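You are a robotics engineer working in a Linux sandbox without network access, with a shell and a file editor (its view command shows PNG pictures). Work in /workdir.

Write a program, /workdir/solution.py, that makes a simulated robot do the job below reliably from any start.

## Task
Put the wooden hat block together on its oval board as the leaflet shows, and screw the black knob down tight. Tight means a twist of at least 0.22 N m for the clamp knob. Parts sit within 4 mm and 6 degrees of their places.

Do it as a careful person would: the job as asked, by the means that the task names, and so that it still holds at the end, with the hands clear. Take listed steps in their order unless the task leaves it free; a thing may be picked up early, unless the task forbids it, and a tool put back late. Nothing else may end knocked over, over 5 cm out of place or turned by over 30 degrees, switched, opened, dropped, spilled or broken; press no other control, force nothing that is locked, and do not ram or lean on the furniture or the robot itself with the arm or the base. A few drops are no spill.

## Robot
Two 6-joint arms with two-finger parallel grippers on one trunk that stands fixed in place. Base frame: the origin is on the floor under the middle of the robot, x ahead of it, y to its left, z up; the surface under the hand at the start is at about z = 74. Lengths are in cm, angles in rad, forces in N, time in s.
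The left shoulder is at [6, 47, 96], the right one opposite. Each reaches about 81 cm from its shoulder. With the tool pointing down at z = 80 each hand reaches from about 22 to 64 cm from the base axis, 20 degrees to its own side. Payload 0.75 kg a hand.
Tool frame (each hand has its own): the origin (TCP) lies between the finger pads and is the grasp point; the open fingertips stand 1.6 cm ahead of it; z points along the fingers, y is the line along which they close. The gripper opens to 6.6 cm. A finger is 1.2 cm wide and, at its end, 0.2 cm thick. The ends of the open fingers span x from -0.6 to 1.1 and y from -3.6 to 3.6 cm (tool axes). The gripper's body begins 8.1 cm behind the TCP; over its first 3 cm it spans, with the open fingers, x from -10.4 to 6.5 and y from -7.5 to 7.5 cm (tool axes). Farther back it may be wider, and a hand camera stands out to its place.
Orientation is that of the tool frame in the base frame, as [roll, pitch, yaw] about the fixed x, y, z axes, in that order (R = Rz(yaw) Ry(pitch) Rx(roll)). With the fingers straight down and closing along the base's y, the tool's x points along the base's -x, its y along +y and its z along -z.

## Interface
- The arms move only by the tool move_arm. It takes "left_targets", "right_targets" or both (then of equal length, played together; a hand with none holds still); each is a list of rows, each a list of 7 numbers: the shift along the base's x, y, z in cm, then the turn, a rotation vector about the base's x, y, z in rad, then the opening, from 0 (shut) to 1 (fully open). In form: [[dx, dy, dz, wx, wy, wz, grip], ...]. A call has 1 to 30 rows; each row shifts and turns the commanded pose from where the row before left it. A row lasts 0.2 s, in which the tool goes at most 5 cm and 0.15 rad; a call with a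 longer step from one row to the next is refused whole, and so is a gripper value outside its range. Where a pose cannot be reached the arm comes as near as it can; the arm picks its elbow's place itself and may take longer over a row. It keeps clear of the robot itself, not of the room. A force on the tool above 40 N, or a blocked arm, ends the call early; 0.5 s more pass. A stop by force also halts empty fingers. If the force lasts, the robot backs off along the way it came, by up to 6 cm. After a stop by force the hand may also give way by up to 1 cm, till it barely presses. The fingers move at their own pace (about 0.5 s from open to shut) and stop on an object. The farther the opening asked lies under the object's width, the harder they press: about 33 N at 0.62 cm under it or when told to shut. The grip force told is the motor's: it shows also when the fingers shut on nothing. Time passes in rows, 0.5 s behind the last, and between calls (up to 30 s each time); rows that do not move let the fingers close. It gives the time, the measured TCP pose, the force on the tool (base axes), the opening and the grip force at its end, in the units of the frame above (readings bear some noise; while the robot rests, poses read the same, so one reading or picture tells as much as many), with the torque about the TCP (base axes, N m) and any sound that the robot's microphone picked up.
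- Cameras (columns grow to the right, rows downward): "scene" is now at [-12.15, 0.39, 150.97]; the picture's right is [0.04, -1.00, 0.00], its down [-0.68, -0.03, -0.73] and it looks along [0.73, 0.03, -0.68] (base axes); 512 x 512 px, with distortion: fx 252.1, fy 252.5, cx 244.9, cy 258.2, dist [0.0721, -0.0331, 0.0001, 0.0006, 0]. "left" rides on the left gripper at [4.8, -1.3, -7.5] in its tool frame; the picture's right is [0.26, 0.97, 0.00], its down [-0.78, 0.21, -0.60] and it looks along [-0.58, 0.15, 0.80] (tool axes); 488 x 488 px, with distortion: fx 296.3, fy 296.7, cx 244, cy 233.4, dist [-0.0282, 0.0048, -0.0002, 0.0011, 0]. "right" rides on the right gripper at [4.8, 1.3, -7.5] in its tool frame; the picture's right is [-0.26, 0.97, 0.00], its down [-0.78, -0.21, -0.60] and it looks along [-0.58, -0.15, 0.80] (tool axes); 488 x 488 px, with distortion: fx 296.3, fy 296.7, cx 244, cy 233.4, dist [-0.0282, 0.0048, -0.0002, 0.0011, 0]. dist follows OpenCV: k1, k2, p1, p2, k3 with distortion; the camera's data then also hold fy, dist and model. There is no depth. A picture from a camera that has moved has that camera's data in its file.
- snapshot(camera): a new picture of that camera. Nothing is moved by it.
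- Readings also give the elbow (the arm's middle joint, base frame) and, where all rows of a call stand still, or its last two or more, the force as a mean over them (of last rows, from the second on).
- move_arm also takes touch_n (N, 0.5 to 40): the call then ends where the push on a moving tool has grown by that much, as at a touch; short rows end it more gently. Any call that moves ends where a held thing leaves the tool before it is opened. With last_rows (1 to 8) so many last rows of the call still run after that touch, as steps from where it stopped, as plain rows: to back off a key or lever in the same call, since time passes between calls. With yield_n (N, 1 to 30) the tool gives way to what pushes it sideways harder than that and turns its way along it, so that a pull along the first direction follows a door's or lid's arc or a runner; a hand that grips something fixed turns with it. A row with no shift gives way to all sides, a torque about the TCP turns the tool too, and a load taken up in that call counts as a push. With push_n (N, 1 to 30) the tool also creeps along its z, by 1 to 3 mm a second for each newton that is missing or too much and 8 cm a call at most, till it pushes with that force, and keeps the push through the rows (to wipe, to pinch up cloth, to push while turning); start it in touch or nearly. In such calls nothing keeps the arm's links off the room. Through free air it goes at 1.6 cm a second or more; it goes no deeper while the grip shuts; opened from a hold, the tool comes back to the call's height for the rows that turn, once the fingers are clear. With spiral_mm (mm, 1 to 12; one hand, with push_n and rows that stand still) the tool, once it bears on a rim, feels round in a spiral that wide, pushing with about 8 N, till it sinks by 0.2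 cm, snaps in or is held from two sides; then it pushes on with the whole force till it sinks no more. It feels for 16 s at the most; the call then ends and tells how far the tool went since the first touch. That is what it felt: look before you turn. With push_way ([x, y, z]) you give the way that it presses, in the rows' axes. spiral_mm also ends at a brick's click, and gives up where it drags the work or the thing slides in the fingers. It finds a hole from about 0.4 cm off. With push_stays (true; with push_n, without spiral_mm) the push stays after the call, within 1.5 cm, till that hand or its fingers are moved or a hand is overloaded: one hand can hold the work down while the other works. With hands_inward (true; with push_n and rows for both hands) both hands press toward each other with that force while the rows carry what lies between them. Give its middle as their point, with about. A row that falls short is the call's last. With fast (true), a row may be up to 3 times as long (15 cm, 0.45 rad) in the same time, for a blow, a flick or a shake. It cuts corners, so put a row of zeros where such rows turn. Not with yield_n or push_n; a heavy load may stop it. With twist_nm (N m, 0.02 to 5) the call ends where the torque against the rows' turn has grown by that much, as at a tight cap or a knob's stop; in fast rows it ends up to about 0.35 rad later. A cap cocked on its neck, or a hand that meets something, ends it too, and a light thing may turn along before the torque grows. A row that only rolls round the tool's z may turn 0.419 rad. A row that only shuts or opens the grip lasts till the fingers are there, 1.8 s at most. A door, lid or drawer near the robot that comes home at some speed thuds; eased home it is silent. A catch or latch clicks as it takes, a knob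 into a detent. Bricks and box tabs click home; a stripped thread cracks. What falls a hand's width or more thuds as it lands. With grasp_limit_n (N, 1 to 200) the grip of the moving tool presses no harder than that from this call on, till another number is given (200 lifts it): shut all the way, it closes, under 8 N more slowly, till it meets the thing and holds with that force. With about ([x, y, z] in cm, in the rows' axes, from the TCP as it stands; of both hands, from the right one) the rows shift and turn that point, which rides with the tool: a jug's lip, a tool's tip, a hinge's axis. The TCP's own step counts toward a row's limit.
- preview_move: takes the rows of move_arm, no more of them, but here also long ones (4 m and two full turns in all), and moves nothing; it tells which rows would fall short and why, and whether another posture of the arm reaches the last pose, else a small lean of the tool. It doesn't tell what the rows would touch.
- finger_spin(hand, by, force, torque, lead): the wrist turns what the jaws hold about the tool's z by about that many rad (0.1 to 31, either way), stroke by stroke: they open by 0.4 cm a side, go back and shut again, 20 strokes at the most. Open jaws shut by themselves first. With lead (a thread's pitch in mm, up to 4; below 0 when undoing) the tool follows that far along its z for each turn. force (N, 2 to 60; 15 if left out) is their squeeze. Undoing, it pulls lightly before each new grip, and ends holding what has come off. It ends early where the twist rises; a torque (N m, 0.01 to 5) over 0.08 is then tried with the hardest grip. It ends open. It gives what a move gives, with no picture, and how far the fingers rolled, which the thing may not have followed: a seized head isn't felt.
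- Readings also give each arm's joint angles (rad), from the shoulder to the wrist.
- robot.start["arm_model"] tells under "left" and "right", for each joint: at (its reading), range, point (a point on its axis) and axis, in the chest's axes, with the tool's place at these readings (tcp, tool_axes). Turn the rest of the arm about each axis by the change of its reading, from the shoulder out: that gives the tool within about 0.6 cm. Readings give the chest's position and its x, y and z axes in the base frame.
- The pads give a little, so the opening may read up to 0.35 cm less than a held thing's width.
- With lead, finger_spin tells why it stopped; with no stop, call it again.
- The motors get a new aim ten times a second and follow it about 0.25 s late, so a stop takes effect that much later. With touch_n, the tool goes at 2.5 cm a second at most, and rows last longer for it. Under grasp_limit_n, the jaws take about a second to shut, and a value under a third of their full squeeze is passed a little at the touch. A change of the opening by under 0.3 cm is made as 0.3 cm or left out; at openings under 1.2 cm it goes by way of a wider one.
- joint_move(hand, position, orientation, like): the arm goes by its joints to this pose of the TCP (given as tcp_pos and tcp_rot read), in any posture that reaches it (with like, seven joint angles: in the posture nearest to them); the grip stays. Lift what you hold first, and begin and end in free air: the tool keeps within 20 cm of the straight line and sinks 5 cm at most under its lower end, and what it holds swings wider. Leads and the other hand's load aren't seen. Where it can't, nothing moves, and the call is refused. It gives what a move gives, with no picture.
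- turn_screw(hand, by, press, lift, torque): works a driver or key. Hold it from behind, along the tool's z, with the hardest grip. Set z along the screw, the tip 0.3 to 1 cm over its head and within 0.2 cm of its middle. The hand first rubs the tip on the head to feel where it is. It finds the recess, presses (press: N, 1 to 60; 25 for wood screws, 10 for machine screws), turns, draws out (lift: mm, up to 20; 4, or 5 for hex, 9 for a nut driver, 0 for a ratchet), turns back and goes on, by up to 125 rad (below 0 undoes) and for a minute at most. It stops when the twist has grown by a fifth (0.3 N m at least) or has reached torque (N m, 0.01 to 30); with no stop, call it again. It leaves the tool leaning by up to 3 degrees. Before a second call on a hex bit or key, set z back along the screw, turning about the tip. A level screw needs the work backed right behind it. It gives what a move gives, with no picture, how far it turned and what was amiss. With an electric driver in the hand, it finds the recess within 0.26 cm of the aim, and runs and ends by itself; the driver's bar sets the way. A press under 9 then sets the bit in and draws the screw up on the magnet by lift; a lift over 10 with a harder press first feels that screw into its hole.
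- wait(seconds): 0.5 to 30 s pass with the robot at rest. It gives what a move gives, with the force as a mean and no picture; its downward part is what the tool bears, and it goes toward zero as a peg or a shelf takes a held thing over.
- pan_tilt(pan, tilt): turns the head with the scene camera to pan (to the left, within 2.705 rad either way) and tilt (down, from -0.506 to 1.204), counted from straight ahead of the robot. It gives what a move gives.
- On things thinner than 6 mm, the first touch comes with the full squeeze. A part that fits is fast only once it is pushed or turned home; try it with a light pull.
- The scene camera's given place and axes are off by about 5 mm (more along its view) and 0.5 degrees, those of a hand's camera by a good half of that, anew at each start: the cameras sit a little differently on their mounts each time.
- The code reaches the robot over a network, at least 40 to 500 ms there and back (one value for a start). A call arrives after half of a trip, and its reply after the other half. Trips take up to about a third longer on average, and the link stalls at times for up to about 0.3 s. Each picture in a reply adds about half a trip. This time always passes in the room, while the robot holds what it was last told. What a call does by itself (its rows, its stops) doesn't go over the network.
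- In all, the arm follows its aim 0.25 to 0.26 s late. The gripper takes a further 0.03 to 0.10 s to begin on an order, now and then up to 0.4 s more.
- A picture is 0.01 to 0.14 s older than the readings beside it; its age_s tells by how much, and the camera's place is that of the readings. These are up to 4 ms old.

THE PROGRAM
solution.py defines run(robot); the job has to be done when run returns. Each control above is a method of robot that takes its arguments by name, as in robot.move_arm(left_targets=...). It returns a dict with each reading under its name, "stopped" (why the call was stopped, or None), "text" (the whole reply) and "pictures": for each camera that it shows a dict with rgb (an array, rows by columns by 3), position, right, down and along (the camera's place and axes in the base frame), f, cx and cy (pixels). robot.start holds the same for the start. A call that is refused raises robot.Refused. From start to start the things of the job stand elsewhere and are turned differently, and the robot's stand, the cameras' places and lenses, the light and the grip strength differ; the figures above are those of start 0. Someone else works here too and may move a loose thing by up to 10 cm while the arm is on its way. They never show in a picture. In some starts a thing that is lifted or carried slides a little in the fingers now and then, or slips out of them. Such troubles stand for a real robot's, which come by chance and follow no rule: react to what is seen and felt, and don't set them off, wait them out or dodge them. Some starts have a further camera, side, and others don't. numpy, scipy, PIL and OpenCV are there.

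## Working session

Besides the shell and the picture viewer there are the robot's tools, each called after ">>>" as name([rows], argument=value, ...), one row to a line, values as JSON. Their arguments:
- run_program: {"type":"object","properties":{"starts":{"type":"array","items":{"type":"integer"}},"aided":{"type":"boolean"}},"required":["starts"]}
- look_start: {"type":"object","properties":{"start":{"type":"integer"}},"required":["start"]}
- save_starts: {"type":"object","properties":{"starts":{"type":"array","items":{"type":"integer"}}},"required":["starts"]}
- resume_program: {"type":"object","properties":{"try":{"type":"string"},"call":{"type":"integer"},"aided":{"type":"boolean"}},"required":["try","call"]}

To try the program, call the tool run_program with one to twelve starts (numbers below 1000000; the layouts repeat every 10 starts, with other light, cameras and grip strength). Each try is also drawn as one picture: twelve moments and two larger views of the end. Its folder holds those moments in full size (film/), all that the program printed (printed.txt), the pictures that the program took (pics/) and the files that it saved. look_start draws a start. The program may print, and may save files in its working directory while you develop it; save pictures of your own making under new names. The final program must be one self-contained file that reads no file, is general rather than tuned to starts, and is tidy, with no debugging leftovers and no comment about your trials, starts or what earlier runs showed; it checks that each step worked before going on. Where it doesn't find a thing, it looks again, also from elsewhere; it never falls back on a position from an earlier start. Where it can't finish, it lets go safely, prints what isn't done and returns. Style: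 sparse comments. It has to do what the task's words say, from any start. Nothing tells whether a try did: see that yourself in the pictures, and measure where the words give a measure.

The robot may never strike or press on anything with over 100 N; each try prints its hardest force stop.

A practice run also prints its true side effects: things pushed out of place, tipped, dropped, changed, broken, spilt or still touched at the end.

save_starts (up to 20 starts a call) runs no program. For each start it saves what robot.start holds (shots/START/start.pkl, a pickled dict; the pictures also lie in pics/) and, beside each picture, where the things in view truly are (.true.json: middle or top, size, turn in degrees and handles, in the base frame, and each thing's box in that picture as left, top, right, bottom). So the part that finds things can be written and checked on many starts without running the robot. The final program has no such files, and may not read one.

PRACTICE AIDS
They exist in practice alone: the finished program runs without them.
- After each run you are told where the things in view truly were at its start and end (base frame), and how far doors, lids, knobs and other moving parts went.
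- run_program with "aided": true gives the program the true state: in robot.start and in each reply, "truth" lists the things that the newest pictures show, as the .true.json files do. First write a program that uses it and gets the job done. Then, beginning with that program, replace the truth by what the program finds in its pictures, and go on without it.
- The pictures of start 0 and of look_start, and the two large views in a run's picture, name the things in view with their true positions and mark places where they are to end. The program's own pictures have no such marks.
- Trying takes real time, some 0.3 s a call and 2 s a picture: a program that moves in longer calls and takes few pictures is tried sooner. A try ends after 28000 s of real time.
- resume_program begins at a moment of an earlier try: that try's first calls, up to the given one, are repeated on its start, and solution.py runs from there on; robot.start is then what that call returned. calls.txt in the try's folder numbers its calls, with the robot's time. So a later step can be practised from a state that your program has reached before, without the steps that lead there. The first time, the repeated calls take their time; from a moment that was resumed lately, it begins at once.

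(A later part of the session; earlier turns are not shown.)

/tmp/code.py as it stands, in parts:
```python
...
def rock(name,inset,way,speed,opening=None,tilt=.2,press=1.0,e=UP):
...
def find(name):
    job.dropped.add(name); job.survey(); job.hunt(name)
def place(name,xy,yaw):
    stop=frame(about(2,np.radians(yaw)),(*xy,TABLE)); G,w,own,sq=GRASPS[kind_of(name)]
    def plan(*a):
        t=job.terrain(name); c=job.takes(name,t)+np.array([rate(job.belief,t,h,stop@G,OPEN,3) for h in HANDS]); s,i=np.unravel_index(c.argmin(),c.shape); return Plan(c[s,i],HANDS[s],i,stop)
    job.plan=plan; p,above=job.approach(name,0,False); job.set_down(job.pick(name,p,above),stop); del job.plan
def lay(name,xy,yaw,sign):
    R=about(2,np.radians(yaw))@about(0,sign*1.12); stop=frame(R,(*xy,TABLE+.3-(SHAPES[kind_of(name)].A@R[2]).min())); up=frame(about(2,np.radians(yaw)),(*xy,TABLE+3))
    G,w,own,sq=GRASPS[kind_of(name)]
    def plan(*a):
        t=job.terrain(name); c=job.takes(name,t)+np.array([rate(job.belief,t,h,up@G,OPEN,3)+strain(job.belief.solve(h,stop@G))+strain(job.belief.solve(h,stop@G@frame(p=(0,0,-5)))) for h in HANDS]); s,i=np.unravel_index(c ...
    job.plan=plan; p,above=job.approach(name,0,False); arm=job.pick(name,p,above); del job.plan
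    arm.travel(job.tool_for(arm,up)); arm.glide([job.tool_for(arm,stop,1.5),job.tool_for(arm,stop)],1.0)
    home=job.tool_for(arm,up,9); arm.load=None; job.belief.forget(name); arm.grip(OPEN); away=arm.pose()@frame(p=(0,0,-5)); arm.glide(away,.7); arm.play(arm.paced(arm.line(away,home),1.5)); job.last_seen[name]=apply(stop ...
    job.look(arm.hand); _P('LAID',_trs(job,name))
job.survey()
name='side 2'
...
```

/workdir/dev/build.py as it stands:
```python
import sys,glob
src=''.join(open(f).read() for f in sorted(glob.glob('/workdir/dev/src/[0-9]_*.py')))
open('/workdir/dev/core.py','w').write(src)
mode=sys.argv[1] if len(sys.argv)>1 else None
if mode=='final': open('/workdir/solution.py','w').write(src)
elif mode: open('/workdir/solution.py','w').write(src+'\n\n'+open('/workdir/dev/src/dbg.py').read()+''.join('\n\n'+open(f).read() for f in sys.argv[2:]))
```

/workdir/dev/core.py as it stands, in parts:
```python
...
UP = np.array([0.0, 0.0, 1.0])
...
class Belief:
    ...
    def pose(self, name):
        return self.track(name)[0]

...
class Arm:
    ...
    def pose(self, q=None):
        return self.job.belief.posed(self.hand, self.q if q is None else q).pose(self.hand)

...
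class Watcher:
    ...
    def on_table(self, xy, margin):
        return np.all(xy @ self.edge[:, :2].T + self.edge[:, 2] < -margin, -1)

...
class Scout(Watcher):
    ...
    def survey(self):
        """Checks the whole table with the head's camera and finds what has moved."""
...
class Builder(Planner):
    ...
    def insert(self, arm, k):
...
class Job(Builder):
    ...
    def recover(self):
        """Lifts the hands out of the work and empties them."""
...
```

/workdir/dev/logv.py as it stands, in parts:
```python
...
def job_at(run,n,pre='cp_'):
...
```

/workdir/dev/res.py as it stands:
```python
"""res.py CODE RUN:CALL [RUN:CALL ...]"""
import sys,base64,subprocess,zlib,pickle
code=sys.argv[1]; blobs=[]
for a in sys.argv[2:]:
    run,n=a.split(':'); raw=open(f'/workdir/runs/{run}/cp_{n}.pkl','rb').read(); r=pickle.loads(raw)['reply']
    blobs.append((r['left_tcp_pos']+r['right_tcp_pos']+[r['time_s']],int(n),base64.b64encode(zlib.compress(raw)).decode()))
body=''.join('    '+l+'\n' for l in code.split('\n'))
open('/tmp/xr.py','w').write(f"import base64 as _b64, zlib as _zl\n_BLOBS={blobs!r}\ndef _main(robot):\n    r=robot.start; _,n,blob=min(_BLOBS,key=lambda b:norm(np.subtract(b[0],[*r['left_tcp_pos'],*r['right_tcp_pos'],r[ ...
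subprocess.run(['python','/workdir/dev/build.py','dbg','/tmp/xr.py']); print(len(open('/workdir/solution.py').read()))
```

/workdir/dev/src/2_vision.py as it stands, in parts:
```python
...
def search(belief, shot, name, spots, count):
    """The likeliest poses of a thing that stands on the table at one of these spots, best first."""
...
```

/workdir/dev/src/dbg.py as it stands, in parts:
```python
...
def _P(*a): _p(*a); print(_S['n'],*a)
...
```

>>> resume_program(try="036_start22", call=141, aided=true)

```text
start 22: the program ran to its end; ended at 814 s after 262 calls; force stops 4, the hardest at 48 N; side effects: hb key on the floor; picture: runs/050_start22/film.png
truly, at the start (base frame, cm): block board middle [42.1, 6.5, 80.8], turned -177.0 degrees; long brim piece middle [30.0, 37.1, 75.1], turned -87.0 degrees; long brim piece middle [30.7, -24.6, 75.1], turned -87.0 degrees; short brim piece middle [41.6, 31.4, 75.1], turned 173.0 degrees; short brim piece middle [41.8, -21.8, 75.1], turned 176.0 degrees; crown side piece middle [57.0, 46.8, 78.6], turned 2.0 degrees; crown side piece middle [51.7, -27.1, 78.6], turned 94.0 degrees; crown end piece middle [54.1, 27.5, 78.2], turned -19.0 degrees; crown end piece middle [70.7, -25.9, 78.2], turned 12.0 degrees; centre block middle [45.2, -44.8, 78.2], turned -38.0 degrees; dark crease bar middle [54.3, 36.6, 75.0], turned 5.0 degrees; clamp knob middle [35.4, 53.5, 75.0], turned 75.0 degrees
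truly, at the end (base frame, cm): block board middle [42.1, 6.5, 80.8], turned -177.0 degrees; long brim piece middle [41.5, 15.3, 76.9], turned -176.0 degrees; long brim piece middle [42.6, -2.2, 76.9], turned 4.0 degrees; short brim piece middle [52.8, 7.2, 76.9], turned 3.0 degrees; short brim piece middle [31.5, 6.0, 76.9], turned -176.0 degrees; crown side piece middle [57.0, 46.8, 78.6], turned 2.0 degrees; crown side piece middle [45.1, -29.7, 78.6], turned 24.0 degrees; crown end piece middle [54.1, 27.5, 78.2], turned -19.0 degrees; crown end piece middle [70.7, -25.9, 78.2], turned 12.0 degrees; centre block middle [62.6, -110.7, 2.4], turned 175.0 degrees; dark crease bar middle [54.3, 36.6, 75.0], turned 5.0 degrees; clamp knob middle [35.4, 53.5, 75.0], turned 75.0 degrees
187 LAID T[57.0, 46.8, 78.6] tilt 0 yaw 2.0 T[41.5, -23.3, 76.6] tilt 90 yaw 20.0
189 HUNT side 2
201 ROCKED [ 0. -1.  0.] 0.8 ((1.0, 1.1), (1.9, 1.5), (2.6, 3.5)) 0.6 0 T[57.0, 46.8, 78.6] tilt 0 yaw 2.0 T[42.2, -23.2, 76.6] tilt 90 yaw 21.0
204 HUNT side 2
216 ROCKED [ 0. -1.  0.] 0.8 ((1.5, 1.1), (2.6, 1.7), (3.6, 3.6)) 0.8 0 T[57.0, 46.8, 78.6] tilt 0 yaw 2.0 T[42.1, -22.4, 76.6] tilt 90 yaw 24.0
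218 HUNT side 2
229 ROCKED [ 0. -1.  0.] 0.5 ((1.0, 1.1), (1.9, 1.5), (2.6, 3.5)) 0.6 0 T[57.0, 46.8, 78.6] tilt 0 yaw 2.0 T[43.9, -23.2, 76.6] tilt 90 yaw 25.0
232 HUNT side 2
244 ROCKED [ 0. -1.  0.] 0.5 ((1.0, 1.1), (1.9, 1.5), (2.6, 3.5)) 0.6 2.5 T[57.0, 46.8, 78.6] tilt 0 yaw 2.0 T[45.5, -23.9, 76.6] tilt 90 yaw 25.0
247 HUNT side 2
259 ROCKED [ 0. -1.  0.] 0.7 ((1.5, 1.2), (3.0, 1.9), (5.5, 2.8)) 2.5 0 T[57.0, 46.8, 78.6] tilt 0 yaw 2.0 T[49.1, -30.0, 78.6] tilt 0 yaw 26.0
261 HUNT side 2
287 LAID T[57.0, 46.8, 78.6] tilt 0 yaw 2.0 T[40.7, -23.2, 76.5] tilt 93 yaw -150.0
290 HUNT side 2
303 ROCKED [0. 1. 0.] 0.8 ((1.0, 1.1), (1.9, 1.5), (2.6, 3.5)) 0.6 0 T[57.0, 46.8, 78.6] tilt 0 yaw 2.0 T[42.2, -25.7, 78.6] tilt 0 yaw -150.0
305 HUNT side 2
326 LAID T[57.0, 46.8, 78.6] tilt 0 yaw 2.0 T[39.9, -23.0, 76.6] tilt 90 yaw 25.0
329 HUNT side 2
341 ROCKED [ 0. -1.  0.] 0.8 ((1.0, 1.1), (1.9, 1.5), (2.6, 3.5)) 0.6 0 T[57.0, 46.8, 78.6] tilt 0 yaw 2.0 T[39.6, -22.8, 76.6] tilt 90 yaw 29.0
343 HUNT side 2
355 ROCKED [ 0. -1.  0.] 0.8 ((1.5, 1.1), (2.6, 1.7), (3.6, 3.6)) 0.8 0 T[57.0, 46.8, 78.6] tilt 0 yaw 2.0 T[39.6, -22.6, 76.6] tilt 90 yaw 29.0
357 HUNT side 2
369 ROCKED [ 0. -1.  0.] 0.5 ((1.0, 1.1), (1.9, 1.5), (2.6, 3.5)) 0.6 0 T[57.0, 46.8, 78.6] tilt 0 yaw 2.0 T[40.1, -23.1, 76.6] tilt 90 yaw 24.0
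371 HUNT side 2
384 ROCKED [ 0. -1.  0.] 0.5 ((1.0, 1.1), (1.9, 1.5), (2.6, 3.5)) 0.6 2.5 T[57.0, 46.8, 78.6] tilt 0 yaw 2.0 T[41.5, -23.5, 76.6] tilt 90 yaw 24.0
387 HUNT side 2
399 ROCKED [ 0. -1.  0.] 0.7 ((1.5, 1.2), (3.0, 1.9), (5.5, 2.8)) 2.5 0 T[57.0, 46.8, 78.6] tilt 0 yaw 2.0 T[45.1, -29.7, 78.6] tilt 0 yaw 24.0
401 HUNT side 2
403 END t 813 real 544 cpu 61
```

```bash
cd /workdir/dev; grep -E "ROCK |INSET|NOTE" ../runs/050_start22/log.txt | sed 's/T\[57.0, 46.8, 78.6\] tilt 0 yaw 2.0//; s/np.float64//g' | cut -c13-100
```

```text
NOTE move_arm  ['heard: thud']
INSET [ 0.19 -2.57  0.95] {'side 2': ((1.0), (55.0))}
NOTE move_arm stopped in row 7 (right hand): the force on the tool passed its limit at 4
ROCK back 0.21 down 0.04 [-0.1, 1.1, -1.2]  T[42.2, -23.2, 76.6] tilt 90 yaw 21.0
INSET [ 0.17 -2.54  0.83] {'side 2': ((1.0), (52.0))}
ROCK back 3.62 down 3.49 [1.2, 1.1, 2.8]  T[42.1, -22.4, 76.6] tilt 90 yaw 24.0
INSET [-0.07 -2.56  0.6 ] {'side 2': ((0.9584109551021286), (73.0))}
NOTE move_arm stopped in row 8 (right hand): the force on the tool passed its limit at 4
ROCK back 0.82 down -0.08 [2.8, 1.4, -0.9]  T[43.9, -23.2, 76.6] tilt 90 yaw 25.0
INSET [-0.19 -2.47  0.64] {'side 2': ((0.9755983536663254), (79.0))}
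NOTE move_arm stopped in row 8 (right hand): the force on the tool passed its limit at 4
ROCK back 0.69 down 0.05 [-2.5, -1.0, 2.0]  T[45.5, -23.9, 76.6] tilt 90 yaw 25.0
INSET [ 0.23 -2.69  0.69] {'side 2': ((1.0), (66.19999999999999))}
ROCK back 5.79 down 2.86 [-5.8, -2.0, 2.9]  T[49.1, -30.0, 78.6] tilt 0 yaw 26.0
INSET [-0.44  2.56  0.76] {'side 2': ((1.0), (33.0))}
ROCK back 2.77 down 3.24 [1.1, 0.5, 2.6]  T[42.2, -25.7, 78.6] tilt 0 yaw -150.0
INSET [ 0.28 -2.67  0.68] {'side 2': ((1.0), (68.19999999999999))}
ROCK back 2.80 down 3.31 [1.4, -0.1, 3.4]  T[39.6, -22.8, 76.6] tilt 90 yaw 29.0
INSET [ 0.02 -2.03  0.37] {'side 2': ((1.0), (62.8))}
ROCK back 3.69 down 3.52 [-4.6, -1.0, 2.1]  T[39.6, -22.6, 76.6] tilt 90 yaw 29.0
INSET [ 0.27 -2.55  0.46] {'side 2': ((0.9786066500366197), (81.0))}
ROCK back 2.74 down 3.32 [0.3, 1.0, 2.7]  T[40.1, -23.1, 76.6] tilt 90 yaw 24.0
INSET [-0.19 -2.46  0.53] {'side 2': ((0.9693408476400255), (82.0))}
NOTE move_arm stopped in row 7 (right hand): the force on the tool passed its limit at 4
ROCK back 0.39 down 0.06 [-3.0, -1.0, 0.3]  T[41.5, -23.5, 76.6] tilt 90 yaw 24.0
INSET [ 0.2  -2.61  0.85] {'side 2': ((1.0), (56.0))}
ROCK back 5.96 down 2.88 [-3.1, -1.6, 2.5]  T[45.1, -29.7, 78.6] tilt 0 yaw 24.0
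```

```bash
cd /workdir/dev; grep -nE "PICK centre|thud" ../runs/050_start22/log.txt | cut -c1-170; python - <<'E'
import sys; sys.path.insert(0,'/workdir/dev')
from logv import *
job=job_at('036_start22',141)
for y in (-46,-50,-53,-56): print(y,job.on_table(np.array([58.,y]),0),job.on_table(np.array([58.,y]),3))
E
python - <<'E'
s=open('/tmp/code.py').read()
a=s.index("job.survey()\nname=")
s=s[:a]+'''job.survey()
name='side 2'
C=((1.5,1.2),(3.0,1.9),(5.5,2.8))
def tryit(name,xy,yaw,sign,**k):
    try: lay(name,xy,yaw,sign)
    except Trouble as t:
        _P('NOLAY',yaw,sign,t); job.recover(); job.survey(); return
    find(name)
    for inset in (.7,.7,.6):
        T=job.belief.pose(name)
        if name in job.dropped and abs(T[2,1])>.9:
            rock(name,inset,C,2.5,e=UP if name[0]=='s' else np.array([-1.,0,0])*np.sign(T[1,0])); find(name)
for xy,yaw,sign in (((42,-22),-160,1),((42,-22),45,-1),((44,-22),-135,1),((44,-26),90,-1),((44,-26),-90,1),((42,-22),0,-1)):
    if name not in job.dropped: tryit(name,xy,yaw,sign)
tryit('centre 1',(40,-44),90,1)
'''
open('/tmp/code.py','w').write(s)
E
python res.py "$(cat /tmp/code.py)" 036_start22:141
```

```text
10: 156  319.8 PICK centre 1 0  0.06 right at [0.  0.  7.2] lean 5 (53.3 -43.1 74.0 140) stop (58.0 -56.0 74.0 0)
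22: 168  342.6 NOTE move_arm  ['heard: thud']
-46 True True
-50 True True
-53 True False
-56 False False
503166
```

>>> resume_program(try="036_start22", call=141, aided=true)

```text
start 22: the program ran to its end; ended at 665 s after 177 calls; force stops 0; side effects: none; picture: runs/051_start22/film.png
truly, at the start (base frame, cm): block board middle [42.1, 6.5, 80.8], turned -177.0 degrees; long brim piece middle [30.0, 37.1, 75.1], turned -87.0 degrees; long brim piece middle [30.7, -24.6, 75.1], turned -87.0 degrees; short brim piece middle [41.6, 31.4, 75.1], turned 173.0 degrees; short brim piece middle [41.8, -21.8, 75.1], turned 176.0 degrees; crown side piece middle [57.0, 46.8, 78.6], turned 2.0 degrees; crown side piece middle [51.7, -27.1, 78.6], turned 94.0 degrees; crown end piece middle [54.1, 27.5, 78.2], turned -19.0 degrees; crown end piece middle [70.7, -25.9, 78.2], turned 12.0 degrees; centre block middle [45.2, -44.8, 78.2], turned -38.0 degrees; dark crease bar middle [54.3, 36.6, 75.0], turned 5.0 degrees; clamp knob middle [35.4, 53.5, 75.0], turned 75.0 degrees
truly, at the end (base frame, cm): block board middle [42.1, 6.5, 80.8], turned -177.0 degrees; long brim piece middle [41.5, 15.3, 76.9], turned -176.0 degrees; long brim piece middle [42.7, -2.1, 76.9], turned 3.0 degrees; short brim piece middle [52.8, 7.2, 76.9], turned 3.0 degrees; short brim piece middle [31.5, 6.0, 76.9], turned -176.0 degrees; crown side piece middle [57.0, 46.8, 78.6], turned 2.0 degrees; crown side piece middle [44.4, -24.6, 78.6], turned -139.0 degrees; crown end piece middle [54.1, 27.5, 78.2], turned -19.0 degrees; crown end piece middle [70.7, -25.9, 78.2], turned 12.0 degrees; centre block middle [44.2, -41.6, 77.8], turned 156.0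 degrees; dark crease bar middle [54.3, 36.6, 75.0], turned 5.0 degrees; clamp knob middle [35.4, 53.5, 75.0], turned 75.0 degrees
173 LAID T[57.0, 46.8, 78.6] tilt 0 yaw 2.0 T[40.3, -17.9, 76.5] tilt 93 yaw -155.0
175 HUNT side 2
188 ROCKED [0. 1. 0.] 0.7 ((1.5, 1.2), (3.0, 1.9), (5.5, 2.8)) 2.5 0 T[57.0, 46.8, 78.6] tilt 0 yaw 2.0 T[42.9, -23.6, 78.6] tilt 0 yaw -156.0
190 HUNT side 2
210 LAID T[57.0, 46.8, 78.6] tilt 0 yaw 2.0 T[38.7, -19.5, 76.6] tilt 90 yaw 48.0
214 HUNT side 2
226 ROCKED [ 0. -1.  0.] 0.7 ((1.5, 1.2), (3.0, 1.9), (5.5, 2.8)) 2.5 0 T[57.0, 46.8, 78.6] tilt 0 yaw 2.0 T[40.7, -20.3, 76.6] tilt 90 yaw 48.0
228 HUNT side 2
240 ROCKED [ 0. -1.  0.] 0.7 ((1.5, 1.2), (3.0, 1.9), (5.5, 2.8)) 2.5 0 T[57.0, 46.8, 78.6] tilt 0 yaw 2.0 T[46.7, -24.8, 78.6] tilt 0 yaw 48.0
242 HUNT side 2
262 LAID T[57.0, 46.8, 78.6] tilt 0 yaw 2.0 T[40.5, -19.8, 76.5] tilt 93 yaw -139.0
264 HUNT side 2
276 ROCKED [0. 1. 0.] 0.7 ((1.5, 1.2), (3.0, 1.9), (5.5, 2.8)) 2.5 0 T[57.0, 46.8, 78.6] tilt 0 yaw 2.0 T[44.4, -24.6, 78.6] tilt 0 yaw -139.0
278 HUNT side 2
299 LAID T[42.3, -45.7, 76.4] tilt 90 yaw -114.0
301 HUNT centre 1
314 ROCKED [0. 1. 0.] 0.7 ((1.5, 1.2), (3.0, 1.9), (5.5, 2.8)) 2.5 0 T[44.2, -41.6, 77.8] tilt 90 yaw 156.0
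316 HUNT centre 1
318 END t 665 real 347 cpu 40
```

```bash
cd /workdir/dev; grep -E "ROCK |INSET|NOTE" $(ls -d ../runs/*_start22 | tail -1)/log.txt | sed 's/T\[57.0, 46.8, 78.6\] tilt 0 yaw 2.0//; s/np.float64//g' | cut -c13-100
```

```text
INSET [-0.22  2.72  0.59] {'side 2': ((1.0), (35.0))}
ROCK back 5.79 down 2.77 [2.2, 0.4, 1.8]  T[42.9, -23.6, 78.6] tilt 0 yaw -156.0
NOTE move_arm  ['right hand out of reach, approached as far as the arm can: row 14 (row 
INSET [ 0.03 -2.64  0.79] {'side 2': ((1.0), (56.0))}
ROCK back 5.53 down 2.77 [-6.2, -2.3, 0.3]  T[40.2, -20.0, 77.0] tilt 86 yaw 48.0
INSET [ 0.04 -2.65  0.68] {'side 2': ((1.0), (51.0))}
ROCK back 5.52 down 2.76 [-8.2, -3.5, 0.8]  T[46.3, -24.4, 78.9] tilt 9 yaw 48.0
INSET [-0.1   2.71  0.65] {'side 2': ((1.0), (35.0))}
ROCK back 5.86 down 2.85 [-6.7, -4.0, -0.3]  T[44.4, -24.6, 78.6] tilt 0 yaw -139.0
INSET [-0.64  2.43  0.02] {'centre 1': ((0.986689386602668), (133.20000000000002))}
ROCK back 5.17 down 2.88 [-6.6, -2.2, 1.7] T[44.2, -41.6, 77.8] tilt 90 yaw 156.0
```

```bash
cd /workdir/runs; grep -h "SPOT" 051_start22/log.txt | cut -c1-200 | tail -3; echo; for f in 02[0-9]_*/log.txt 03[0-6]_*/log.txt; do grep -E "SPOT" $f 2>/dev/null | grep -v False | awk -v f=${f%%/*} '{print f, $0}' | cut -c1-190 | awk '!s[$5$6]++'; done | head -60; cat ../dev/x_drop.py; sed -n 60,132p ../dev/src/dbg.py
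```

```text
 280  585.6 SPOT side 2 True core [ 46.7 -25.1  78.1] tilt 5 yaw -138 T[57.0, 46.8, 78.6] tilt 0 yaw 2.0 T[44.4, -24.6, 78.6] tilt 0 yaw -139.0
 303  638.5 SPOT centre 1 True core [ 43.2 -45.4  76.4] tilt 90 yaw 67 T[42.3, -45.7, 76.4] tilt 90 yaw -114.0
 318  665.2 SPOT centre 1 True core [ 45.1 -41.2  77.8] tilt 90 yaw -14 T[44.2, -41.6, 77.8] tilt 90 yaw 156.0

031_start0   59  168.1 SPOT long 1 True core [43.9 -0.5 77.9] tilt 18 yaw -11 T[31.6, 38.8, 75.1] tilt 0 yaw -90.0 T[43.6, -0.6, 77.9] tilt 19 yaw -11.0
031_start0  150  373.5 SPOT short 2 True core [ 38.6 -17.5  75.1] tilt 0 yaw 96 T[43.1, 38.8, 75.1] tilt 0 yaw -174.0 T[38.5, -16.8, 75.1] tilt 0 yaw 96.0
031_start0  283  658.5 SPOT side 1 True core [62.1 33.9 77.2] tilt 93 yaw -99 T[61.8, 34.1, 76.5] tilt 93 yaw -100.0 T[40.5, -9.8, 78.6] tilt 0 yaw -30.0
031_start11  157  323.1 SPOT side 2 True core [ 72.3 -27.3  78.6] tilt 0 yaw 7 T[60.8, 36.3, 78.6] tilt 0 yaw -85.0 T[72.3, -27.7, 78.6] tilt 0 yaw 7.0
031_start11  247  501.2 SPOT end 2 True core [67.2 29.  76.5] tilt 90 yaw -41 T[67.4, 29.0, 76.4] tilt 90 yaw -41.0 T[57.5, -21.4, 78.2] tilt 0 yaw -68.0
031_start11  281  576.1 SPOT end 1 True core [ 58.8 -26.5  76.4] tilt 90 yaw 56 T[67.4, 29.0, 76.4] tilt 90 yaw -41.0 T[58.7, -26.4, 76.4] tilt 90 yaw 56.0
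031_start11  301  614.7 SPOT centre 1 True core [ 46.3 -29.6  78.2] tilt 0 yaw 107 T[45.9, -29.4, 78.2] tilt 0 yaw 106.0
031_start15   91  216.2 SPOT long 1 True core [ 35.6 -18.8  75.1] tilt 0 yaw 40 T[58.4, 6.6, 76.9] tilt 0 yaw 92.0 T[35.8, -19.1, 75.1] tilt 0 yaw 40.0
031_start15  364  776.8 SPOT end 2 True core [64.9 35.2 76.6] tilt 89 yaw -171 T[50.2, -0.3, 80.0] tilt 0 yaw -87.0 T[64.7, 35.2, 76.7] tilt 90 yaw -176.0
031_start16   48  120.3 SPOT long 2 True core [45.5 25.5 77. ] tilt 1 yaw 26 T[45.7, 24.5, 77.0] tilt 1 yaw 26.0 T[31.0, -24.6, 75.1] tilt 0 yaw -98.0
031_start16   91  229.4 SPOT knob 1 True core [ 72.7 -19.   85.2] tilt 26 yaw 104 
031_start16  182  434.3 SPOT short 2 True core [ 38.  -15.7  75.1] tilt 0 yaw -179 T[39.3, 32.7, 75.1] tilt 0 yaw -177.0 T[37.9, -15.8, 75.1] tilt 0 yaw -179.0
031_start16  319  697.7 SPOT side 1 True core [44.9 29.6 77.2] tilt 92 yaw -4 T[44.4, 29.4, 76.5] tilt 93 yaw -4.0 T[31.7, -13.5, 78.6] tilt 0 yaw 90.0
031_start17   48  136.5 SPOT long 2 True core [36.1 10.8 75.1] tilt 0 yaw -148 T[35.9, 11.5, 75.1] tilt 0 yaw -148.0 T[31.6, -31.3, 75.1] tilt 0 yaw -90.0
031_start17  158  404.4 SPOT short 2 True core [ 51.4 -30.2  75.1] tilt 0 yaw -2 T[39.5, 25.3, 75.1] tilt 0 yaw -179.0 T[51.4, -30.0, 75.1] tilt 0 yaw -2.0
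031_start17  277  673.9 SPOT side 2 True core [47.2 34.9 78.6] tilt 0 yaw -148 T[46.1, 36.4, 78.6] tilt 0 yaw -149.0 T[68.3, -31.0, 78.6] tilt 0 yaw 177.0
031_start17  346  851.0 SPOT side 1 True core [ 54.5 -23.1  76.4] tilt 90 yaw 177 T[32.0, 13.4, 78.6] tilt 0 yaw 90.0 T[54.5, -23.1, 76.6] tilt 90 yaw 177.0
031_start3  156  338.0 SPOT short 1 True core [47.6 25.  77.3] tilt 47 yaw 115 T[47.8, 24.5, 77.4] tilt 48 yaw 115.0 T[53.4, -1.8, 76.9] tilt 0 yaw -91.0
031_start3  386  795.9 SPOT end 2 True core [63.4 28.7 78.2] tilt 0 yaw -69 T[63.8, 27.6, 78.2] tilt 0 yaw -70.0 T[53.7, -17.8, 78.2] tilt 0 yaw -90.0
031_start3  469  956.6 SPOT end 1 True core [34.6 -0.5 76.8] tilt 90 yaw -51 T[53.8, 2.3, 80.0] tilt 0 yaw -90.0 T[34.6, -1.0, 76.7] tilt 90 yaw -175.0
031_start3  568 1156.4 SPOT centre 1 True core [ 50.8 -34.4  78.2] tilt 0 yaw 26 T[50.5, -35.0, 78.2] tilt 0 yaw -155.0
031_start8  224  479.9 SPOT short 2 True core [42.9 26.7 77.1] tilt 11 yaw 79 T[42.3, 4.4, 76.9] tilt 0 yaw -91.0 T[41.7, 9.3, 80.2] tilt 90 yaw 117.0
031_start9   55  142.7 SPOT long 2 True core [38.5  4.8 78.1] tilt 11 yaw -92 T[44.9, 60.0, 75.1] tilt 0 yaw 167.0 T[37.9, 4.7, 78.0] tilt 10 yaw -92.0
031_start9  785 1699.6 SPOT centre 1 True core [53.5 38.9 80. ] tilt 8 yaw 92 
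031_start9  803 1742.0 SPOT bar 1 True core [51.6 45.4 78.2] tilt 47 yaw 45 T[53.6, 42.8, 75.0] tilt 0 yaw -88.0
033_start3  607 1239.7 SPOT centre 1 True core [ 43.7 -22.4  76.4] tilt 90 yaw -126 T[43.6, -23.2, 76.4] tilt 90 yaw -127.0
036_start24  296  622.7 SPOT centre 1 True core [ 34.6 -43.5  78.2] tilt 0 yaw 152 T[34.3, -43.6, 78.2] tilt 0 yaw -29.0
036_start25  215  444.2 SPOT side 2 True core [ 40.3 -13.6  78.6] tilt 0 yaw 84 T[64.7, 53.0, 78.6] tilt 0 yaw 73.0 T[40.6, -14.0, 78.6] tilt 0 yaw 84.0
036_start26  238  568.2 SPOT end 2 True core [66.1  6.  76.9] tilt 93 yaw -32 T[41.8, 51.7, 78.2] tilt 0 yaw 93.0 T[66.3, 5.8, 76.6] tilt 93 yaw -32.0
036_start26  259  622.2 SPOT end 1 True core [41.  52.4 78.2] tilt 0 yaw 94 T[41.2, 52.3, 78.2] tilt 0 yaw 94.0 T[66.3, 5.8, 76.6] tilt 93 yaw -32.0
036_start27  213  515.1 SPOT side 1 True core [65.   5.4 79.2] tilt 68 yaw -78 T[31.4, 13.3, 78.6] tilt 0 yaw 90.0 T[63.5, 4.3, 78.4] tilt 69 yaw -78.0
036_start28  297  759.3 SPOT side 1 True core [44.  15.6 80.5] tilt 1 yaw 108 T[45.1, 16.4, 80.4] tilt 0 yaw 108.0 T[37.3, 15.0, 80.4] tilt 0 yaw -91.0
036_start29  125  286.6 SPOT short 1 True core [ 49.3 -28.5  75.1] tilt 0 yaw 168 T[43.8, 40.6, 75.1] tilt 0 yaw 178.0 T[49.0, -28.5, 75.1] tilt 0 yaw 168.0
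_RNG=np.random.default_rng()
_DROP=dict(p=dict(long=.35,short=.35,side=.35,end=.4,centre=.5,bar=.7,knob=.7),armed=False,n=0,max=7)
def _armdrop(s,r,name,*a):
    _DROP['armed']=_DROP['n']<_DROP['max'] and _RNG.random()<_DROP['p'][kind_of(name)]*(.4 if _DROP.get('last')==name else 1)
_wrap(Job,'pick',_armdrop)
_play=Arm.play
def _dplay(s,path,halting=False,**o):
    if s.load and _DROP['armed'] and len(path)>12 and any(f.name=='travel' for f in _tb.extract_stack()):
        _DROP['armed']=False; _DROP['n']+=1; _DROP['last']=s.load
        k=int(len(path)*_RNG.uniform(.35,1)); _play(s,path[:k-2],halting)
        s.opening=min(OPEN,s.span+.5); _play(s,path[k-2:k+1],halting); _p('DROPPED',s.load,k,len(path),_xy(s.job.belief.pose(s.load)))
        s.opening=0; _play(s,[s.aim]*4); return 'dropped'
    return _play(s,path,halting,**o)
Arm.play=_dplay
def _notight(s): s.twist=.5
Job.tighten=_notight
    B=frame(P(b[0])[:3,:3],[*b[0]['centre'][:2],74.2])
    if (B[:3,0]@s.belief.pose('board')[:3,0])<0: B=B@frame(about(2,np.pi))
    ms=[(gap(inv(B@seats_of(kind_of(name))[k])@P(t),np.eye(4)),t) for t in ps]; m,t=min(ms,key=lambda m:norm(m[0][:3]))
    if kind_of(name) in('centre','bar'): m[5]=(m[5]+np.pi/2)%np.pi-np.pi/2
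    return 'T(%.2f %.2f %.2f | tilt %s yaw %.0f)'%(*m[:3],t.get('tilt'),np.degrees(m[5]))
_wrap(Job,'gauge',lambda s,r,shot,name,k,*a:(_keep(s,shot,'gauge'),_p('GAUGE',name,r,_f(s.miss(name,k)) if name in s.belief.local else '',_tmiss(s,name,k),_sh())))
_wrap(Job,'gather',lambda s,r,shot,*a:_keep(s,shot,'gather'))
_wrap(Job,'audit',lambda s,r,*a:_p('AUDIT',a,s.faults,' '.join(n.replace(' ','')+_f(s.miss(n,j)) for n,j in s.seated.items())))
_wrap(Job,'hunt',None,lambda s,n:_P('HUNT',n))
_wrap(Job,'spread',None,lambda s,d:_P('SPREAD',d))
_wrap(Job,'push_down',None,lambda s,n:_P('PUSH',n))
_wrap(Job,'find_board',lambda s,r,shot:_p('FOUND BOARD',_xy(s.belief.pose('board'))))
_wrap(Job,'stroke',lambda s,r:_p('STROKE',r[0],len(r[1]),'lean %.0f'%np.degrees(np.arccos(-r[1][0,2,2]))))
_wrap(Job,'knob_height',lambda s,r,h:_p('KNOB est %.2f'%r,_tr('knob'),_tr('bar'),_f(s.miss(KNOB,0))))
_wrap(Job,'turn',lambda s,r,arm,*a:_p('TURN',r[0],np.round(r[1],2),'w',arm.width,s.reply[arm.hand+'_grasp_force'],_f(gap(arm.pose(),arm.pose(arm.aim)))))
_Trouble_init=Trouble.__init__
def _ti(s,*a):
    _Trouble_init(s,*a); j=_S.get('job')
    _p('TROUBLE',a,[f.name for f in _tb.extract_stack() if f.name not in('new','_ti')][-7:],[(arm.load,_xy(j.belief.pose(arm.load)),arm.width) for arm in j.arms.values() if arm.load] if j else '')
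Trouble.__init__=_ti
def _watch(s,r,arm):
    n=arm.load; k=min((0,1),key=lambda k:norm(s.miss(n,k)))
    _p('  held',n,'w %.2f'%arm.width,'in hand',_f(gap(s.belief.local[n],_S.get('held',s.belief.local[n]))),'slack',_f(s.belief.offsets[arm.hand][9:]),r,'miss',_f(s.miss(n,k)) if norm(s.miss(n,k)[:2])<5 else '')
_wrap(Job,'watch',_watch,lambda s,arm:_S.update(held=s.belief.local[arm.load].copy()))
_wrap(Arm,'settle',lambda s,r,goal,*a:_p('  settle',_S['n']-_S['n0'],_f(gap(s.pose(),goal)),'lag',(s.lag*1000).round()),lambda s,*a:_S.update(n0=_S['n']))
_wrap(Arm,'glide',lambda s,r,goal,*a,**k:_p('  glide',_f(gap(s.pose(),np.reshape(goal,(-1,4,4))[-1])),'F',s.job.reply[s.hand+'_force']))
_wrap(Arm,'rise',lambda s,r,*a:_p('  rise',_f(gap(s.pose(),s.pose(s.aim))),'lag',(s.lag*1000).round()))
_wrap(Arm,'grip',lambda s,r,o,**k:_p('  grip %.2f -> %.2f'%(o,s.width),s.job.reply[s.hand+'_grasp_force']))
def _pack(v):
    if isinstance(v,Shot): return {'__shot__':{**v.__dict__,'image':cv2.imencode('.jpg',(v.image*.8+.5).clip(0,255).astype(np.uint8),[1,97,cv2.IMWRITE_JPEG_SAMPLING_FACTOR,cv2.IMWRITE_JPEG_SAMPLING_FACTOR_444])[1]}}
    if type(v) is dict: return {k:_pack(x) for k,x in v.items()}
    if type(v) in (list,tuple): return type(v)(_pack(x) for x in v)
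    return v
def _unpack(v):
    if type(v) is dict and '__shot__' in v:
        s=Shot.__new__(Shot); s.__dict__.update(v['__shot__']); s.image=cv2.imdecode(s.image,1).astype(np.float32)/np.float32(.8); return s
    if type(v) is dict: return {k:_unpack(x) for k,x in v.items()}
    if type(v) in (list,tuple): return type(v)(_unpack(x) for x in v)
    return v
def _dump(s,file,**more):
    d={**s.__dict__,'robot':None,'reply':{k:v for k,v in s.reply.items() if k!='pictures'},'belief':s.belief.__dict__,
       'arms':{h:{k:v for k,v in a.__dict__.items() if k!='job'} for h,a in s.arms.items()},**more}
    d['lenses']={h:copy.copy(x) for h,x in s.lenses.items()}
    for x in d['lenses'].values(): x.image=x.image[:8,:8]
    try: _pk.dump(_pack(d),open(file%_S['n'],'wb'))
    except Exception as e: _p('NO CHECKPOINT',e)
def _core(s,name):
    if name not in s.belief.local: return ''
    T=s.belief.pose(name); P=apply(T,SHAPES[kind_of(name)].A)
    return 'core %s tilt %.0f yaw %.0f'%(((P.min(0)+P.max(0))/2).round(1),np.degrees(np.arccos(np.clip(T[2,2],-1,1))),np.degrees(np.arctan2(T[1,0],T[0,0])))
def _trs(s,name):
    ts=[t for t in (_S['truth'] or []) if _NAMES.get(t['name'])==kind_of(name)]
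    return ' '.join('T%s tilt %s yaw %s'%(t['centre'],t.get('tilt'),t['yaw']) for t in ts)
_wrap(Job,'spot',lambda s,r,shot,name,at:(_keep(s,shot,'spot'),_p('SPOT',name,r,_core(s,name),_trs(s,name))),lambda s,shot,name,at:_dump(s,'sp_%d.pkl',args=(shot,name,at),truth=_S['truth']))
def _checkpoint(s,*a):
    _S['job']=s; _dump(s,'cp_%d.pkl'); _p('CHECKPOINT',a,'real %.0f'%(_tm.time()-_S['t0']))
_wrap(Job,'advance',None,_checkpoint)
def _restore(robot,blob,n):
    job=Job.__new__(Job); job.__dict__.update(_unpack(_pk.loads(blob))); job.robot=robot
    b=Belief(); b.__dict__.update(job.belief); job.belief=b
    for h,d in list(job.arms.items()):
        a=Arm.__new__(Arm); a.sense=np.zeros(6); a.halted=False; a.__dict__.update(d); a.job=job; job.arms[h]=a
    for s in (job.scene,job.scene_before): s is None or s.__dict__.setdefault('gain',job.gains['scene'])
    job.__dict__.setdefault('suspects',[]); _S['n']=_S['base']=n; _S['job']=job; return job
def _tr(word):
    return [(t['foot_top_z'][0],t['yaw']) for t in (_S['truth'] or []) if word in t['name']]
_main=run
def run(robot):
    try: _main(_Rec(robot))
    except Exception: print(''.join(l for l in _tb.format_exc().splitlines(True) if 'in new' not in l and 'r=old' not in l and '^^' not in l)[-900:])
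    finally:
        _P('END t %.0f'%_S['t'],'real %.0f cpu %.0f'%(_tm.time()-_S['t0'],_tm.process_time()))
        _pk.dump(dict(log=_S['log'],views=_S.get('views',[]),base=_S.get('base',0)),open('log.pkl','wb'))
```

```bash
cd /workdir/runs; python - <<'E'
import glob,re
n=0
for f in sorted(glob.glob('02[7-9]_*/log.txt')+glob.glob('03[0-6]_*/log.txt')):
    L=open(f).read().split('\n')
    for i,l in enumerate(L):
        if 'PICK' in l:
            g=h=None
            for m in L[i+1:i+25]:
                if 'grip 0.00' in m and g is None: g=float(m.split('->')[1].split()[0])
                if 'held' in m and g is not None: h=m; break
                if 'CHECKPOINT' in m: break
            if h:
                n+=1; w=float(re.search(r'w (\S+)',h).group(1)); d=[float(x) for x in re.search(r'in hand \(([^)]*)\)',h).group(1).replace('|','').split()]
                if g-w>.12 or max(map(abs,d[:3]))>.6: print(f.split('/')[0],l.split()[0],' '.join(l.split()[3:5]),re.search(r'lean \S+',l).group(0),g,w,d)
print(n)
E
grep -n "def posed" -B60 -A50 ../dev/src/2_vision.py | grep -n "def \|\"\"\"" | head -40
```

```text
4:16-    def reset(self, name, sigma):
12:24-    def add_arm(self, hand, q):
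13:25-        """Offsets of the six joints and of the shoulder, and a slack that changes with each move."""
18:30-    def moved(self, hand, q, loaded):
27:39-    def put(self, name, pose, sigma, carrier=None):
31:43-    def loosen(self, name, sigma):
34:46-    def spread(self, name):
37:49-    def forget(self, name):
41:53-    def track(self, name):
42:54-        """A pose in the base frame, and its motion per element of the state."""
58:70-    def pose(self, name):
61:73:    def posed(self, hand, q):
62:74-        """The belief as it would be with an arm at other joint readings."""
67:79-    def solve(self, hand, T):
68:80-        """The joint readings at which the tool truly has this pose."""
72:84-    def shift(self, x):
78:90-    def measure(self, J, miss, sigma):
83:95-    def sighted(self, name, camera, seen):
84:96-        """Takes a thing's rough pose in a camera's frame into account, unless it is too far from where it was."""
98:110-    """A picture with its lens, balanced in colour by the green of the table."""
100:112-    def __init__(self, picture, camera, gains):Traceback (most recent call last):
  File "<stdin>", line 13, in <module>
AttributeError: 'NoneType' object has no attribute 'group'
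```

```bash
cd /workdir/runs; python - <<'E'
import glob,re
n=0
for f in sorted(glob.glob('02[7-9]_*/log.txt')+glob.glob('03[0-6]_*/log.txt')):
    L=open(f).read().split('\n')
    for i,l in enumerate(L):
        if 'PICK' in l:
            g=h=None
            for m in L[i+1:i+25]:
                if 'grip 0.00' in m and g is None: g=float(m.split('->')[1].split()[0])
                if '  held' in m and g is not None: h=m; break
                if 'CHECKPOINT' in m: break
            if h and 'in hand' in h:
                n+=1; w=float(re.search(r' w (\S+)',h).group(1)); d=[float(x) for x in re.search(r'in hand \(([^)]*)\)',h).group(1).replace('|','').split()]
                if g-w>.12 or abs(d[2])>.5 or abs(d[4])>7: print(f.split('/')[0],l.split()[0],' '.join(l.split()[3:5]),re.search(r'lean \S+',l).group(0),g,w,d)
print(n)
E
sed -n 1,108p ../dev/src/2_vision.py
```

```text
031_start11 312 end 1 lean -65 5.03 4.91 [0.05, -0.22, 0.24, -0.7, 0.9, -4.0]
031_start17 288 side 2 lean 0 5.0 4.72 [-0.52, 0.0, 1.2, 2.3, -13.4, -2.5]
036_start27 197 side 1 lean 35 4.9 4.42 [-0.95, 0.04, 1.76, -2.2, 3.1, -1.4]
450


# ---------------------------------------------------------------- what is believed about the room

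RESTING = np.array([1, 1, 0.004, 0.0005, 0.0005, 0.15])
SLACK = np.array([0.06] * 3 + [0.003] * 3)


class Belief:
    """Kalman filter over the arms' offsets, the cameras' mounts and every thing's pose on its carrier."""

    def __init__(self):
        self.slot, self.local, self.carrier, self.joints, self.offsets = {}, {}, {}, {}, {}
        self.P = np.zeros((0, 0))

    def reset(self, name, sigma):
        if name not in self.slot:
            self.slot[name] = len(self.P) + np.arange(len(sigma))
            self.P = np.pad(self.P, (0, len(sigma)))
        i = self.slot[name]
        self.P[i] = self.P[:, i] = 0
        self.P[i, i] = np.square(sigma)

    def add_arm(self, hand, q):
        """Offsets of the six joints and of the shoulder, and a slack that changes with each move."""
        self.joints[hand], self.offsets[hand] = q, np.zeros(15)
        self.reset(hand, np.r_[0.02, 0.015, 0.015, 0.05, 0.045, 0.05, 1.2, 1.2, 1.2, SLACK])
        self.measure(self.track(hand)[1][:3], np.zeros(3), [0.5] * 3)

    def moved(self, hand, q, loaded):
        keep = np.exp(-norm(q - self.joints[hand]) / 0.4)
        self.joints[hand] = q
        i = self.slot[hand][9:]
        self.offsets[hand][9:] *= keep
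        self.P[i] *= keep
        self.P[:, i] *= keep
        self.P[i, i] += (1 - keep ** 2) * (SLACK * (2 if loaded else 1)) ** 2

    def put(self, name, pose, sigma, carrier=None):
        self.local[name], self.carrier[name] = inv(self.pose(carrier)) @ pose, carrier
        self.reset(name, sigma)

    def loosen(self, name, sigma):
        self.P[self.slot[name], self.slot[name]] += np.square(sigma)

    def spread(self, name):
        return np.sqrt(self.P[self.slot[name], self.slot[name]])

    def forget(self, name):
        self.local.pop(name, None)
        self.carrier.pop(name, None)

    def track(self, name):
        """A pose in the base frame, and its motion per element of the state."""
        J = np.zeros((6, len(self.P)))
        if name is None:
            return np.eye(4), J
        i = self.slot[name]
        if name in HANDS:
            offsets = self.offsets[name]
            T, by_joint = forward(name, self.joints[name] + offsets[:6])
            J[:, i] = np.c_[by_joint, np.eye(6)[:, :3], np.eye(6)]
            return shifted(nudge(T, offsets[9:]), offsets[6:9]), J
        base, J = self.track(self.carrier[name])
        T = base @ self.local[name]
        J[:3] += np.cross(J[3:].T, T[:3, 3] - base[:3, 3]).T
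        J[:3, i[:3]] = J[3:, i[3:]] = base[:3, :3]
        return T, J

    def pose(self, name):
        return self.track(name)[0]

    def posed(self, hand, q):
        """The belief as it would be with an arm at other joint readings."""
        belief = copy.copy(self)
        belief.joints = {**self.joints, hand: q}
        return belief

    def solve(self, hand, T):
        """The joint readings at which the tool truly has this pose."""
        offsets = self.offsets[hand]
        return backward(hand, nudge(shifted(T, -offsets[6:9]), -offsets[9:])) - offsets[:6]

    def shift(self, x):
        for hand, offsets in self.offsets.items():
            offsets += x[self.slot[hand]]
        for name, T in self.local.items():
            self.local[name] = nudge(T, x[self.slot[name]])

    def measure(self, J, miss, sigma):
        gain = np.linalg.solve(J @ self.P @ J.T + np.diag(np.square(sigma)), J @ self.P).T
        self.shift(gain @ miss)
        self.P = self.P - gain @ J @ self.P

    def sighted(self, name, camera, seen):
        """Takes a thing's rough pose in a camera's frame into account, unless it is too far from where it was."""
        for sigma in (0.3, 0.1):
            (T, J), (C, by_camera) = self.track(name), self.track(camera)
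            J = J - by_camera
            J[:3] -= np.cross(by_camera[3:].T, T[:3, 3] - C[:3, 3]).T
            miss = gap(C @ seen, T)
            if miss[:2] @ np.linalg.solve(J[:2] @ self.P @ J[:2].T + 0.4 ** 2 * np.eye(2), miss[:2]) > 16:
                raise Trouble(f"the {name} has been moved")
            self.measure(J, miss, sigma * np.array([1, 1, 1, 0.07, 0.07, 0.07]))


# ---------------------------------------------------------------- pictures
```

```bash
cd /workdir/runs; grep -l spiral 03[7-9]*/solution.py 04[01]*/solution.py; for r in $(grep -l spiral 03[7-9]*/solution.py 04[01]*/solution.py | cut -d/ -f1); do grep -n -A14 "def _main" $r/solution.py | cut -c1-220 | tail -13; grep -vE "observe|CHECKP|survey" $r/log.txt | grep -B2 -A6 -iE "16 s|gave up|did not sink|no hole" | cut -c1-330 | head -24; done
```

```text
037_start14/solution.py
2270-    job=_restore(robot,_zl.decompress(_b64.b64decode(blob)),n)
2271-    job.survey()
2272-    name,k,aside=job.choose('knob'); plan,above=job.approach(name,k,aside); arm=job.pick(name,plan,above)
2273-    arm.travel(job.aim_for(arm,k,3.6,0)); job.watch(arm)
2274-    def builtin():
2275-        t=job.reply['time_s']
2276-        r=job.call('move_arm',**{arm.hand+'_targets':[[0,0,0,0,0,0,0]]*2},push_n=6,spiral_mm=6,push_way=[0,0,-1]); arm.resync()
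2277-        _p('SPIRAL',round(r['time_s']-t,1),r[arm.hand+'_force'])
2278-    def own(aside):
2279-        top=job.miss(name,k)[2]
2280-        for turn in range(4):
2281-            t=(turn+np.arange(1,13)/12)
2282-            d=np.c_[np.cos(2*np.pi*t),np.sin(2*np.pi*t)]*(0.13*t[:,None])
```

```bash
cd /workdir/runs; sed -n 2283,2300p 037_start14/solution.py | cut -c1-220; grep -n "SPIRAL" 037_start14/log.txt | cut -c1-120; n=$(grep -n "SPIRAL" 037_start14/log.txt | awk '$4>15{print $1}' | head -1 | tr -d :); python - <<'E'
L=[l for l in open('/workdir/runs/037_start14/log.txt').read().split('\n') if 'observe' not in l]
for i,l in enumerate(L):
    if 'SPIRAL' in l and float(l.split()[3])>15:
        print('\n'.join(x[:300] for x in L[i-4:i+9]))
E
```

```text
            arm.play([arm.solve(job.aim_for(arm,k,0.7,aside+np.r_[xy,0,0,0,0])) for xy in d])
            _p('RUB',turn,_f(job.miss(name,k)),job.reply[arm.hand+'_force'])
            if job.miss(name,k)[2]<1.0: break
    for mode in ('b','o'):
      for off in ((0,0),(.15,-.1),(-.1,-.2),(-.4,-.1),(.1,.3)):
        aside=np.r_[off,0,0,0,0]
        job.line_up(arm,k,2.75,aside)
        arm.glide(job.aim_for(arm,k,1.0 if mode=='b' else .7,aside),.35); job.watch(arm)
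        if job.miss(name,k)[2]>1.05:
            builtin() if mode=='b' else own(aside)
            job.watch(arm)
        _P('RESULT',mode,off,_f(job.miss(name,k)),[t['centre'] for t in _S['truth'] if t['name']=='block board'])
        arm.rise(2.5,.8); job.watch(arm)
23: 366  734.9 SPIRAL 3.8 [-4.2, 4.7, 0.6]
38: 376  767.5 SPIRAL 17.1 [10.2, -7.2, 8.3]
54: 387  793.0 SPIRAL 9.3 [-3.9, 3.7, 0.2]
75: 403  839.2 SPIRAL 14.0 [-3.6, 3.4, 0.8]
90: 411  865.6 SPIRAL 18.0 [0.6, -0.5, 1.2]
 373  747.8   held knob 1 w 3.48 in hand (-0.00 0.00 0.00 | -0.0 -0.1 -0.0) slack (-0.02 -0.02 0.05 | -0.0 0.2 0.0) 9 miss (0.11 -0.22 2.78 | -0.3 0.2 0.1)
 374  750.4   glide (0.04 -0.03 0.39 | -0.3 -0.4 0.0) F [0.9, -1.2, 5.2]
 375  750.4   held knob 1 w 3.48 in hand (-0.01 0.01 0.00 | -0.1 -0.1 -0.2) slack (-0.01 -0.04 0.06 | 0.0 0.2 0.0) 8 miss (0.07 -0.23 1.41 | -0.1 0.4 0.1)
 376  767.5 NOTE move_arm  ['the left tool went since the first touch: [-0.61, 0.03, -0.02]']
 376  767.5 SPIRAL 17.1 [10.2, -7.2, 8.3]
 377  767.5   held knob 1 w 3.48 in hand (0.00 -0.00 -0.01 | 0.1 0.0 -0.2) slack (-0.01 -0.03 0.08 | 0.0 0.3 0.0) 8 miss (0.37 0.27 1.40 | -0.1 0.7 1.4)
 377  767.5 RESULT b (0.15, -0.1) (0.37 0.27 1.40 | -0.1 0.7 1.4) [[45.5, 0.0, 80.8]]
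 378  769.9   glide (-1.34 -0.13 -1.58 | 1.9 1.6 -1.0) F [1.0, -0.6, -4.7]
 379  771.1   glide (-0.37 0.02 -0.37 | 0.6 0.4 -0.1) F [0.6, -0.5, -4.1]
 379  771.1   rise (-0.37 0.02 -0.37 | 0.6 0.4 -0.1) lag [ 14. -11. -24.  -0.   3.  -0.]
 380  771.1   held knob 1 w 3.48 in hand (-0.00 0.00 -0.00 | -0.1 -0.1 0.1) slack (0.00 -0.00 0.02 | 0.0 0.2 0.0) 9 miss (0.60 0.48 3.50 | -0.2 -0.1 1.2)
 383  781.1   settle 3 (0.02 -0.04 -0.15 | 0.1 0.1 -0.1) lag [ 19.  -1. -39.   2.  14.  -3.]
 384  781.1   held knob 1 w 3.48 in hand (0.00 0.00 -0.01 | 0.0 0.0 -0.1) slack (-0.01 -0.01 0.03 | -0.0 0.2 0.0) 9 miss (-0.13 -0.25 2.63 | 0.0 -0.1 0.0)
 408  845.1   held knob 1 w 3.48 in hand (-0.01 0.00 0.00 | -0.1 -0.2 0.1) slack (0.01 -0.02 0.05 | 0.1 0.2 -0.0) 9 miss (0.13 0.24 2.72 | 0.0 -0.4 -0.2)
 409  847.6   glide (0.12 0.01 0.25 | 0.3 0.0 0.2) F [1.3, -1.0, 3.2]
 410  847.6   held knob 1 w 3.48 in hand (-0.00 -0.01 -0.00 | 0.0 0.0 0.2) slack (-0.01 -0.01 0.07 | 0.2 0.2 -0.0) 9 miss (0.05 0.09 1.29 | -0.3 -0.1 0.1)
 411  865.6 NOTE move_arm  ['the left tool went since the first touch: [0.02, -0.01, -0.12]']
 411  865.6 SPIRAL 18.0 [0.6, -0.5, 1.2]
 412  865.6   held knob 1 w 3.46 in hand (0.01 -0.00 -0.06 | 0.0 -0.5 0.0) slack (0.01 -0.03 0.06 | 0.1 0.2 -0.0) 9 miss (-0.05 0.08 0.74 | 0.5 0.2 -1.1)
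 412  865.6 RESULT b (0.1, 0.3) (-0.05 0.08 0.74 | 0.5 0.2 -1.1) [[45.5, 0.0, 80.8]]
 413  869.6   glide (-0.88 0.45 -1.85 | 2.3 2.2 -1.0) F [0.0, -0.7, -4.9]
 414  870.8   glide (-0.35 0.02 -0.49 | 1.1 0.3 -0.7) F [0.0, -0.1, -3.8]
 414  870.8   rise (-0.35 0.02 -0.48 | 1.1 0.4 -0.7) lag [  1. -16. -19.   3.  -7. -12.]
 415  870.8   held knob 1 w 3.46 in hand (0.03 0.00 -0.02 | 0.2 0.3 0.0) slack (0.09 -0.09 0.02 | 0.1 0.1 0.0) 9 miss (-0.01 0.21 2.77 | 0.1 -0.5 -1.5)
 417  877.6   settle 2 (-0.07 -0.02 0.12 | -0.2 -0.3 -0.1) lag [  6. -18. -10.  -1. -13. -12.]
 418  877.6   held knob 1 w 3.43 in hand (0.05 -0.01 0.04 | 0.4 0.2 0.0) slack (0.07 -0.09 0.05 | 0.1 0.1 0.0) 9 miss (-0.07 -0.01 2.92 | -0.5 0.7 0.1)
```

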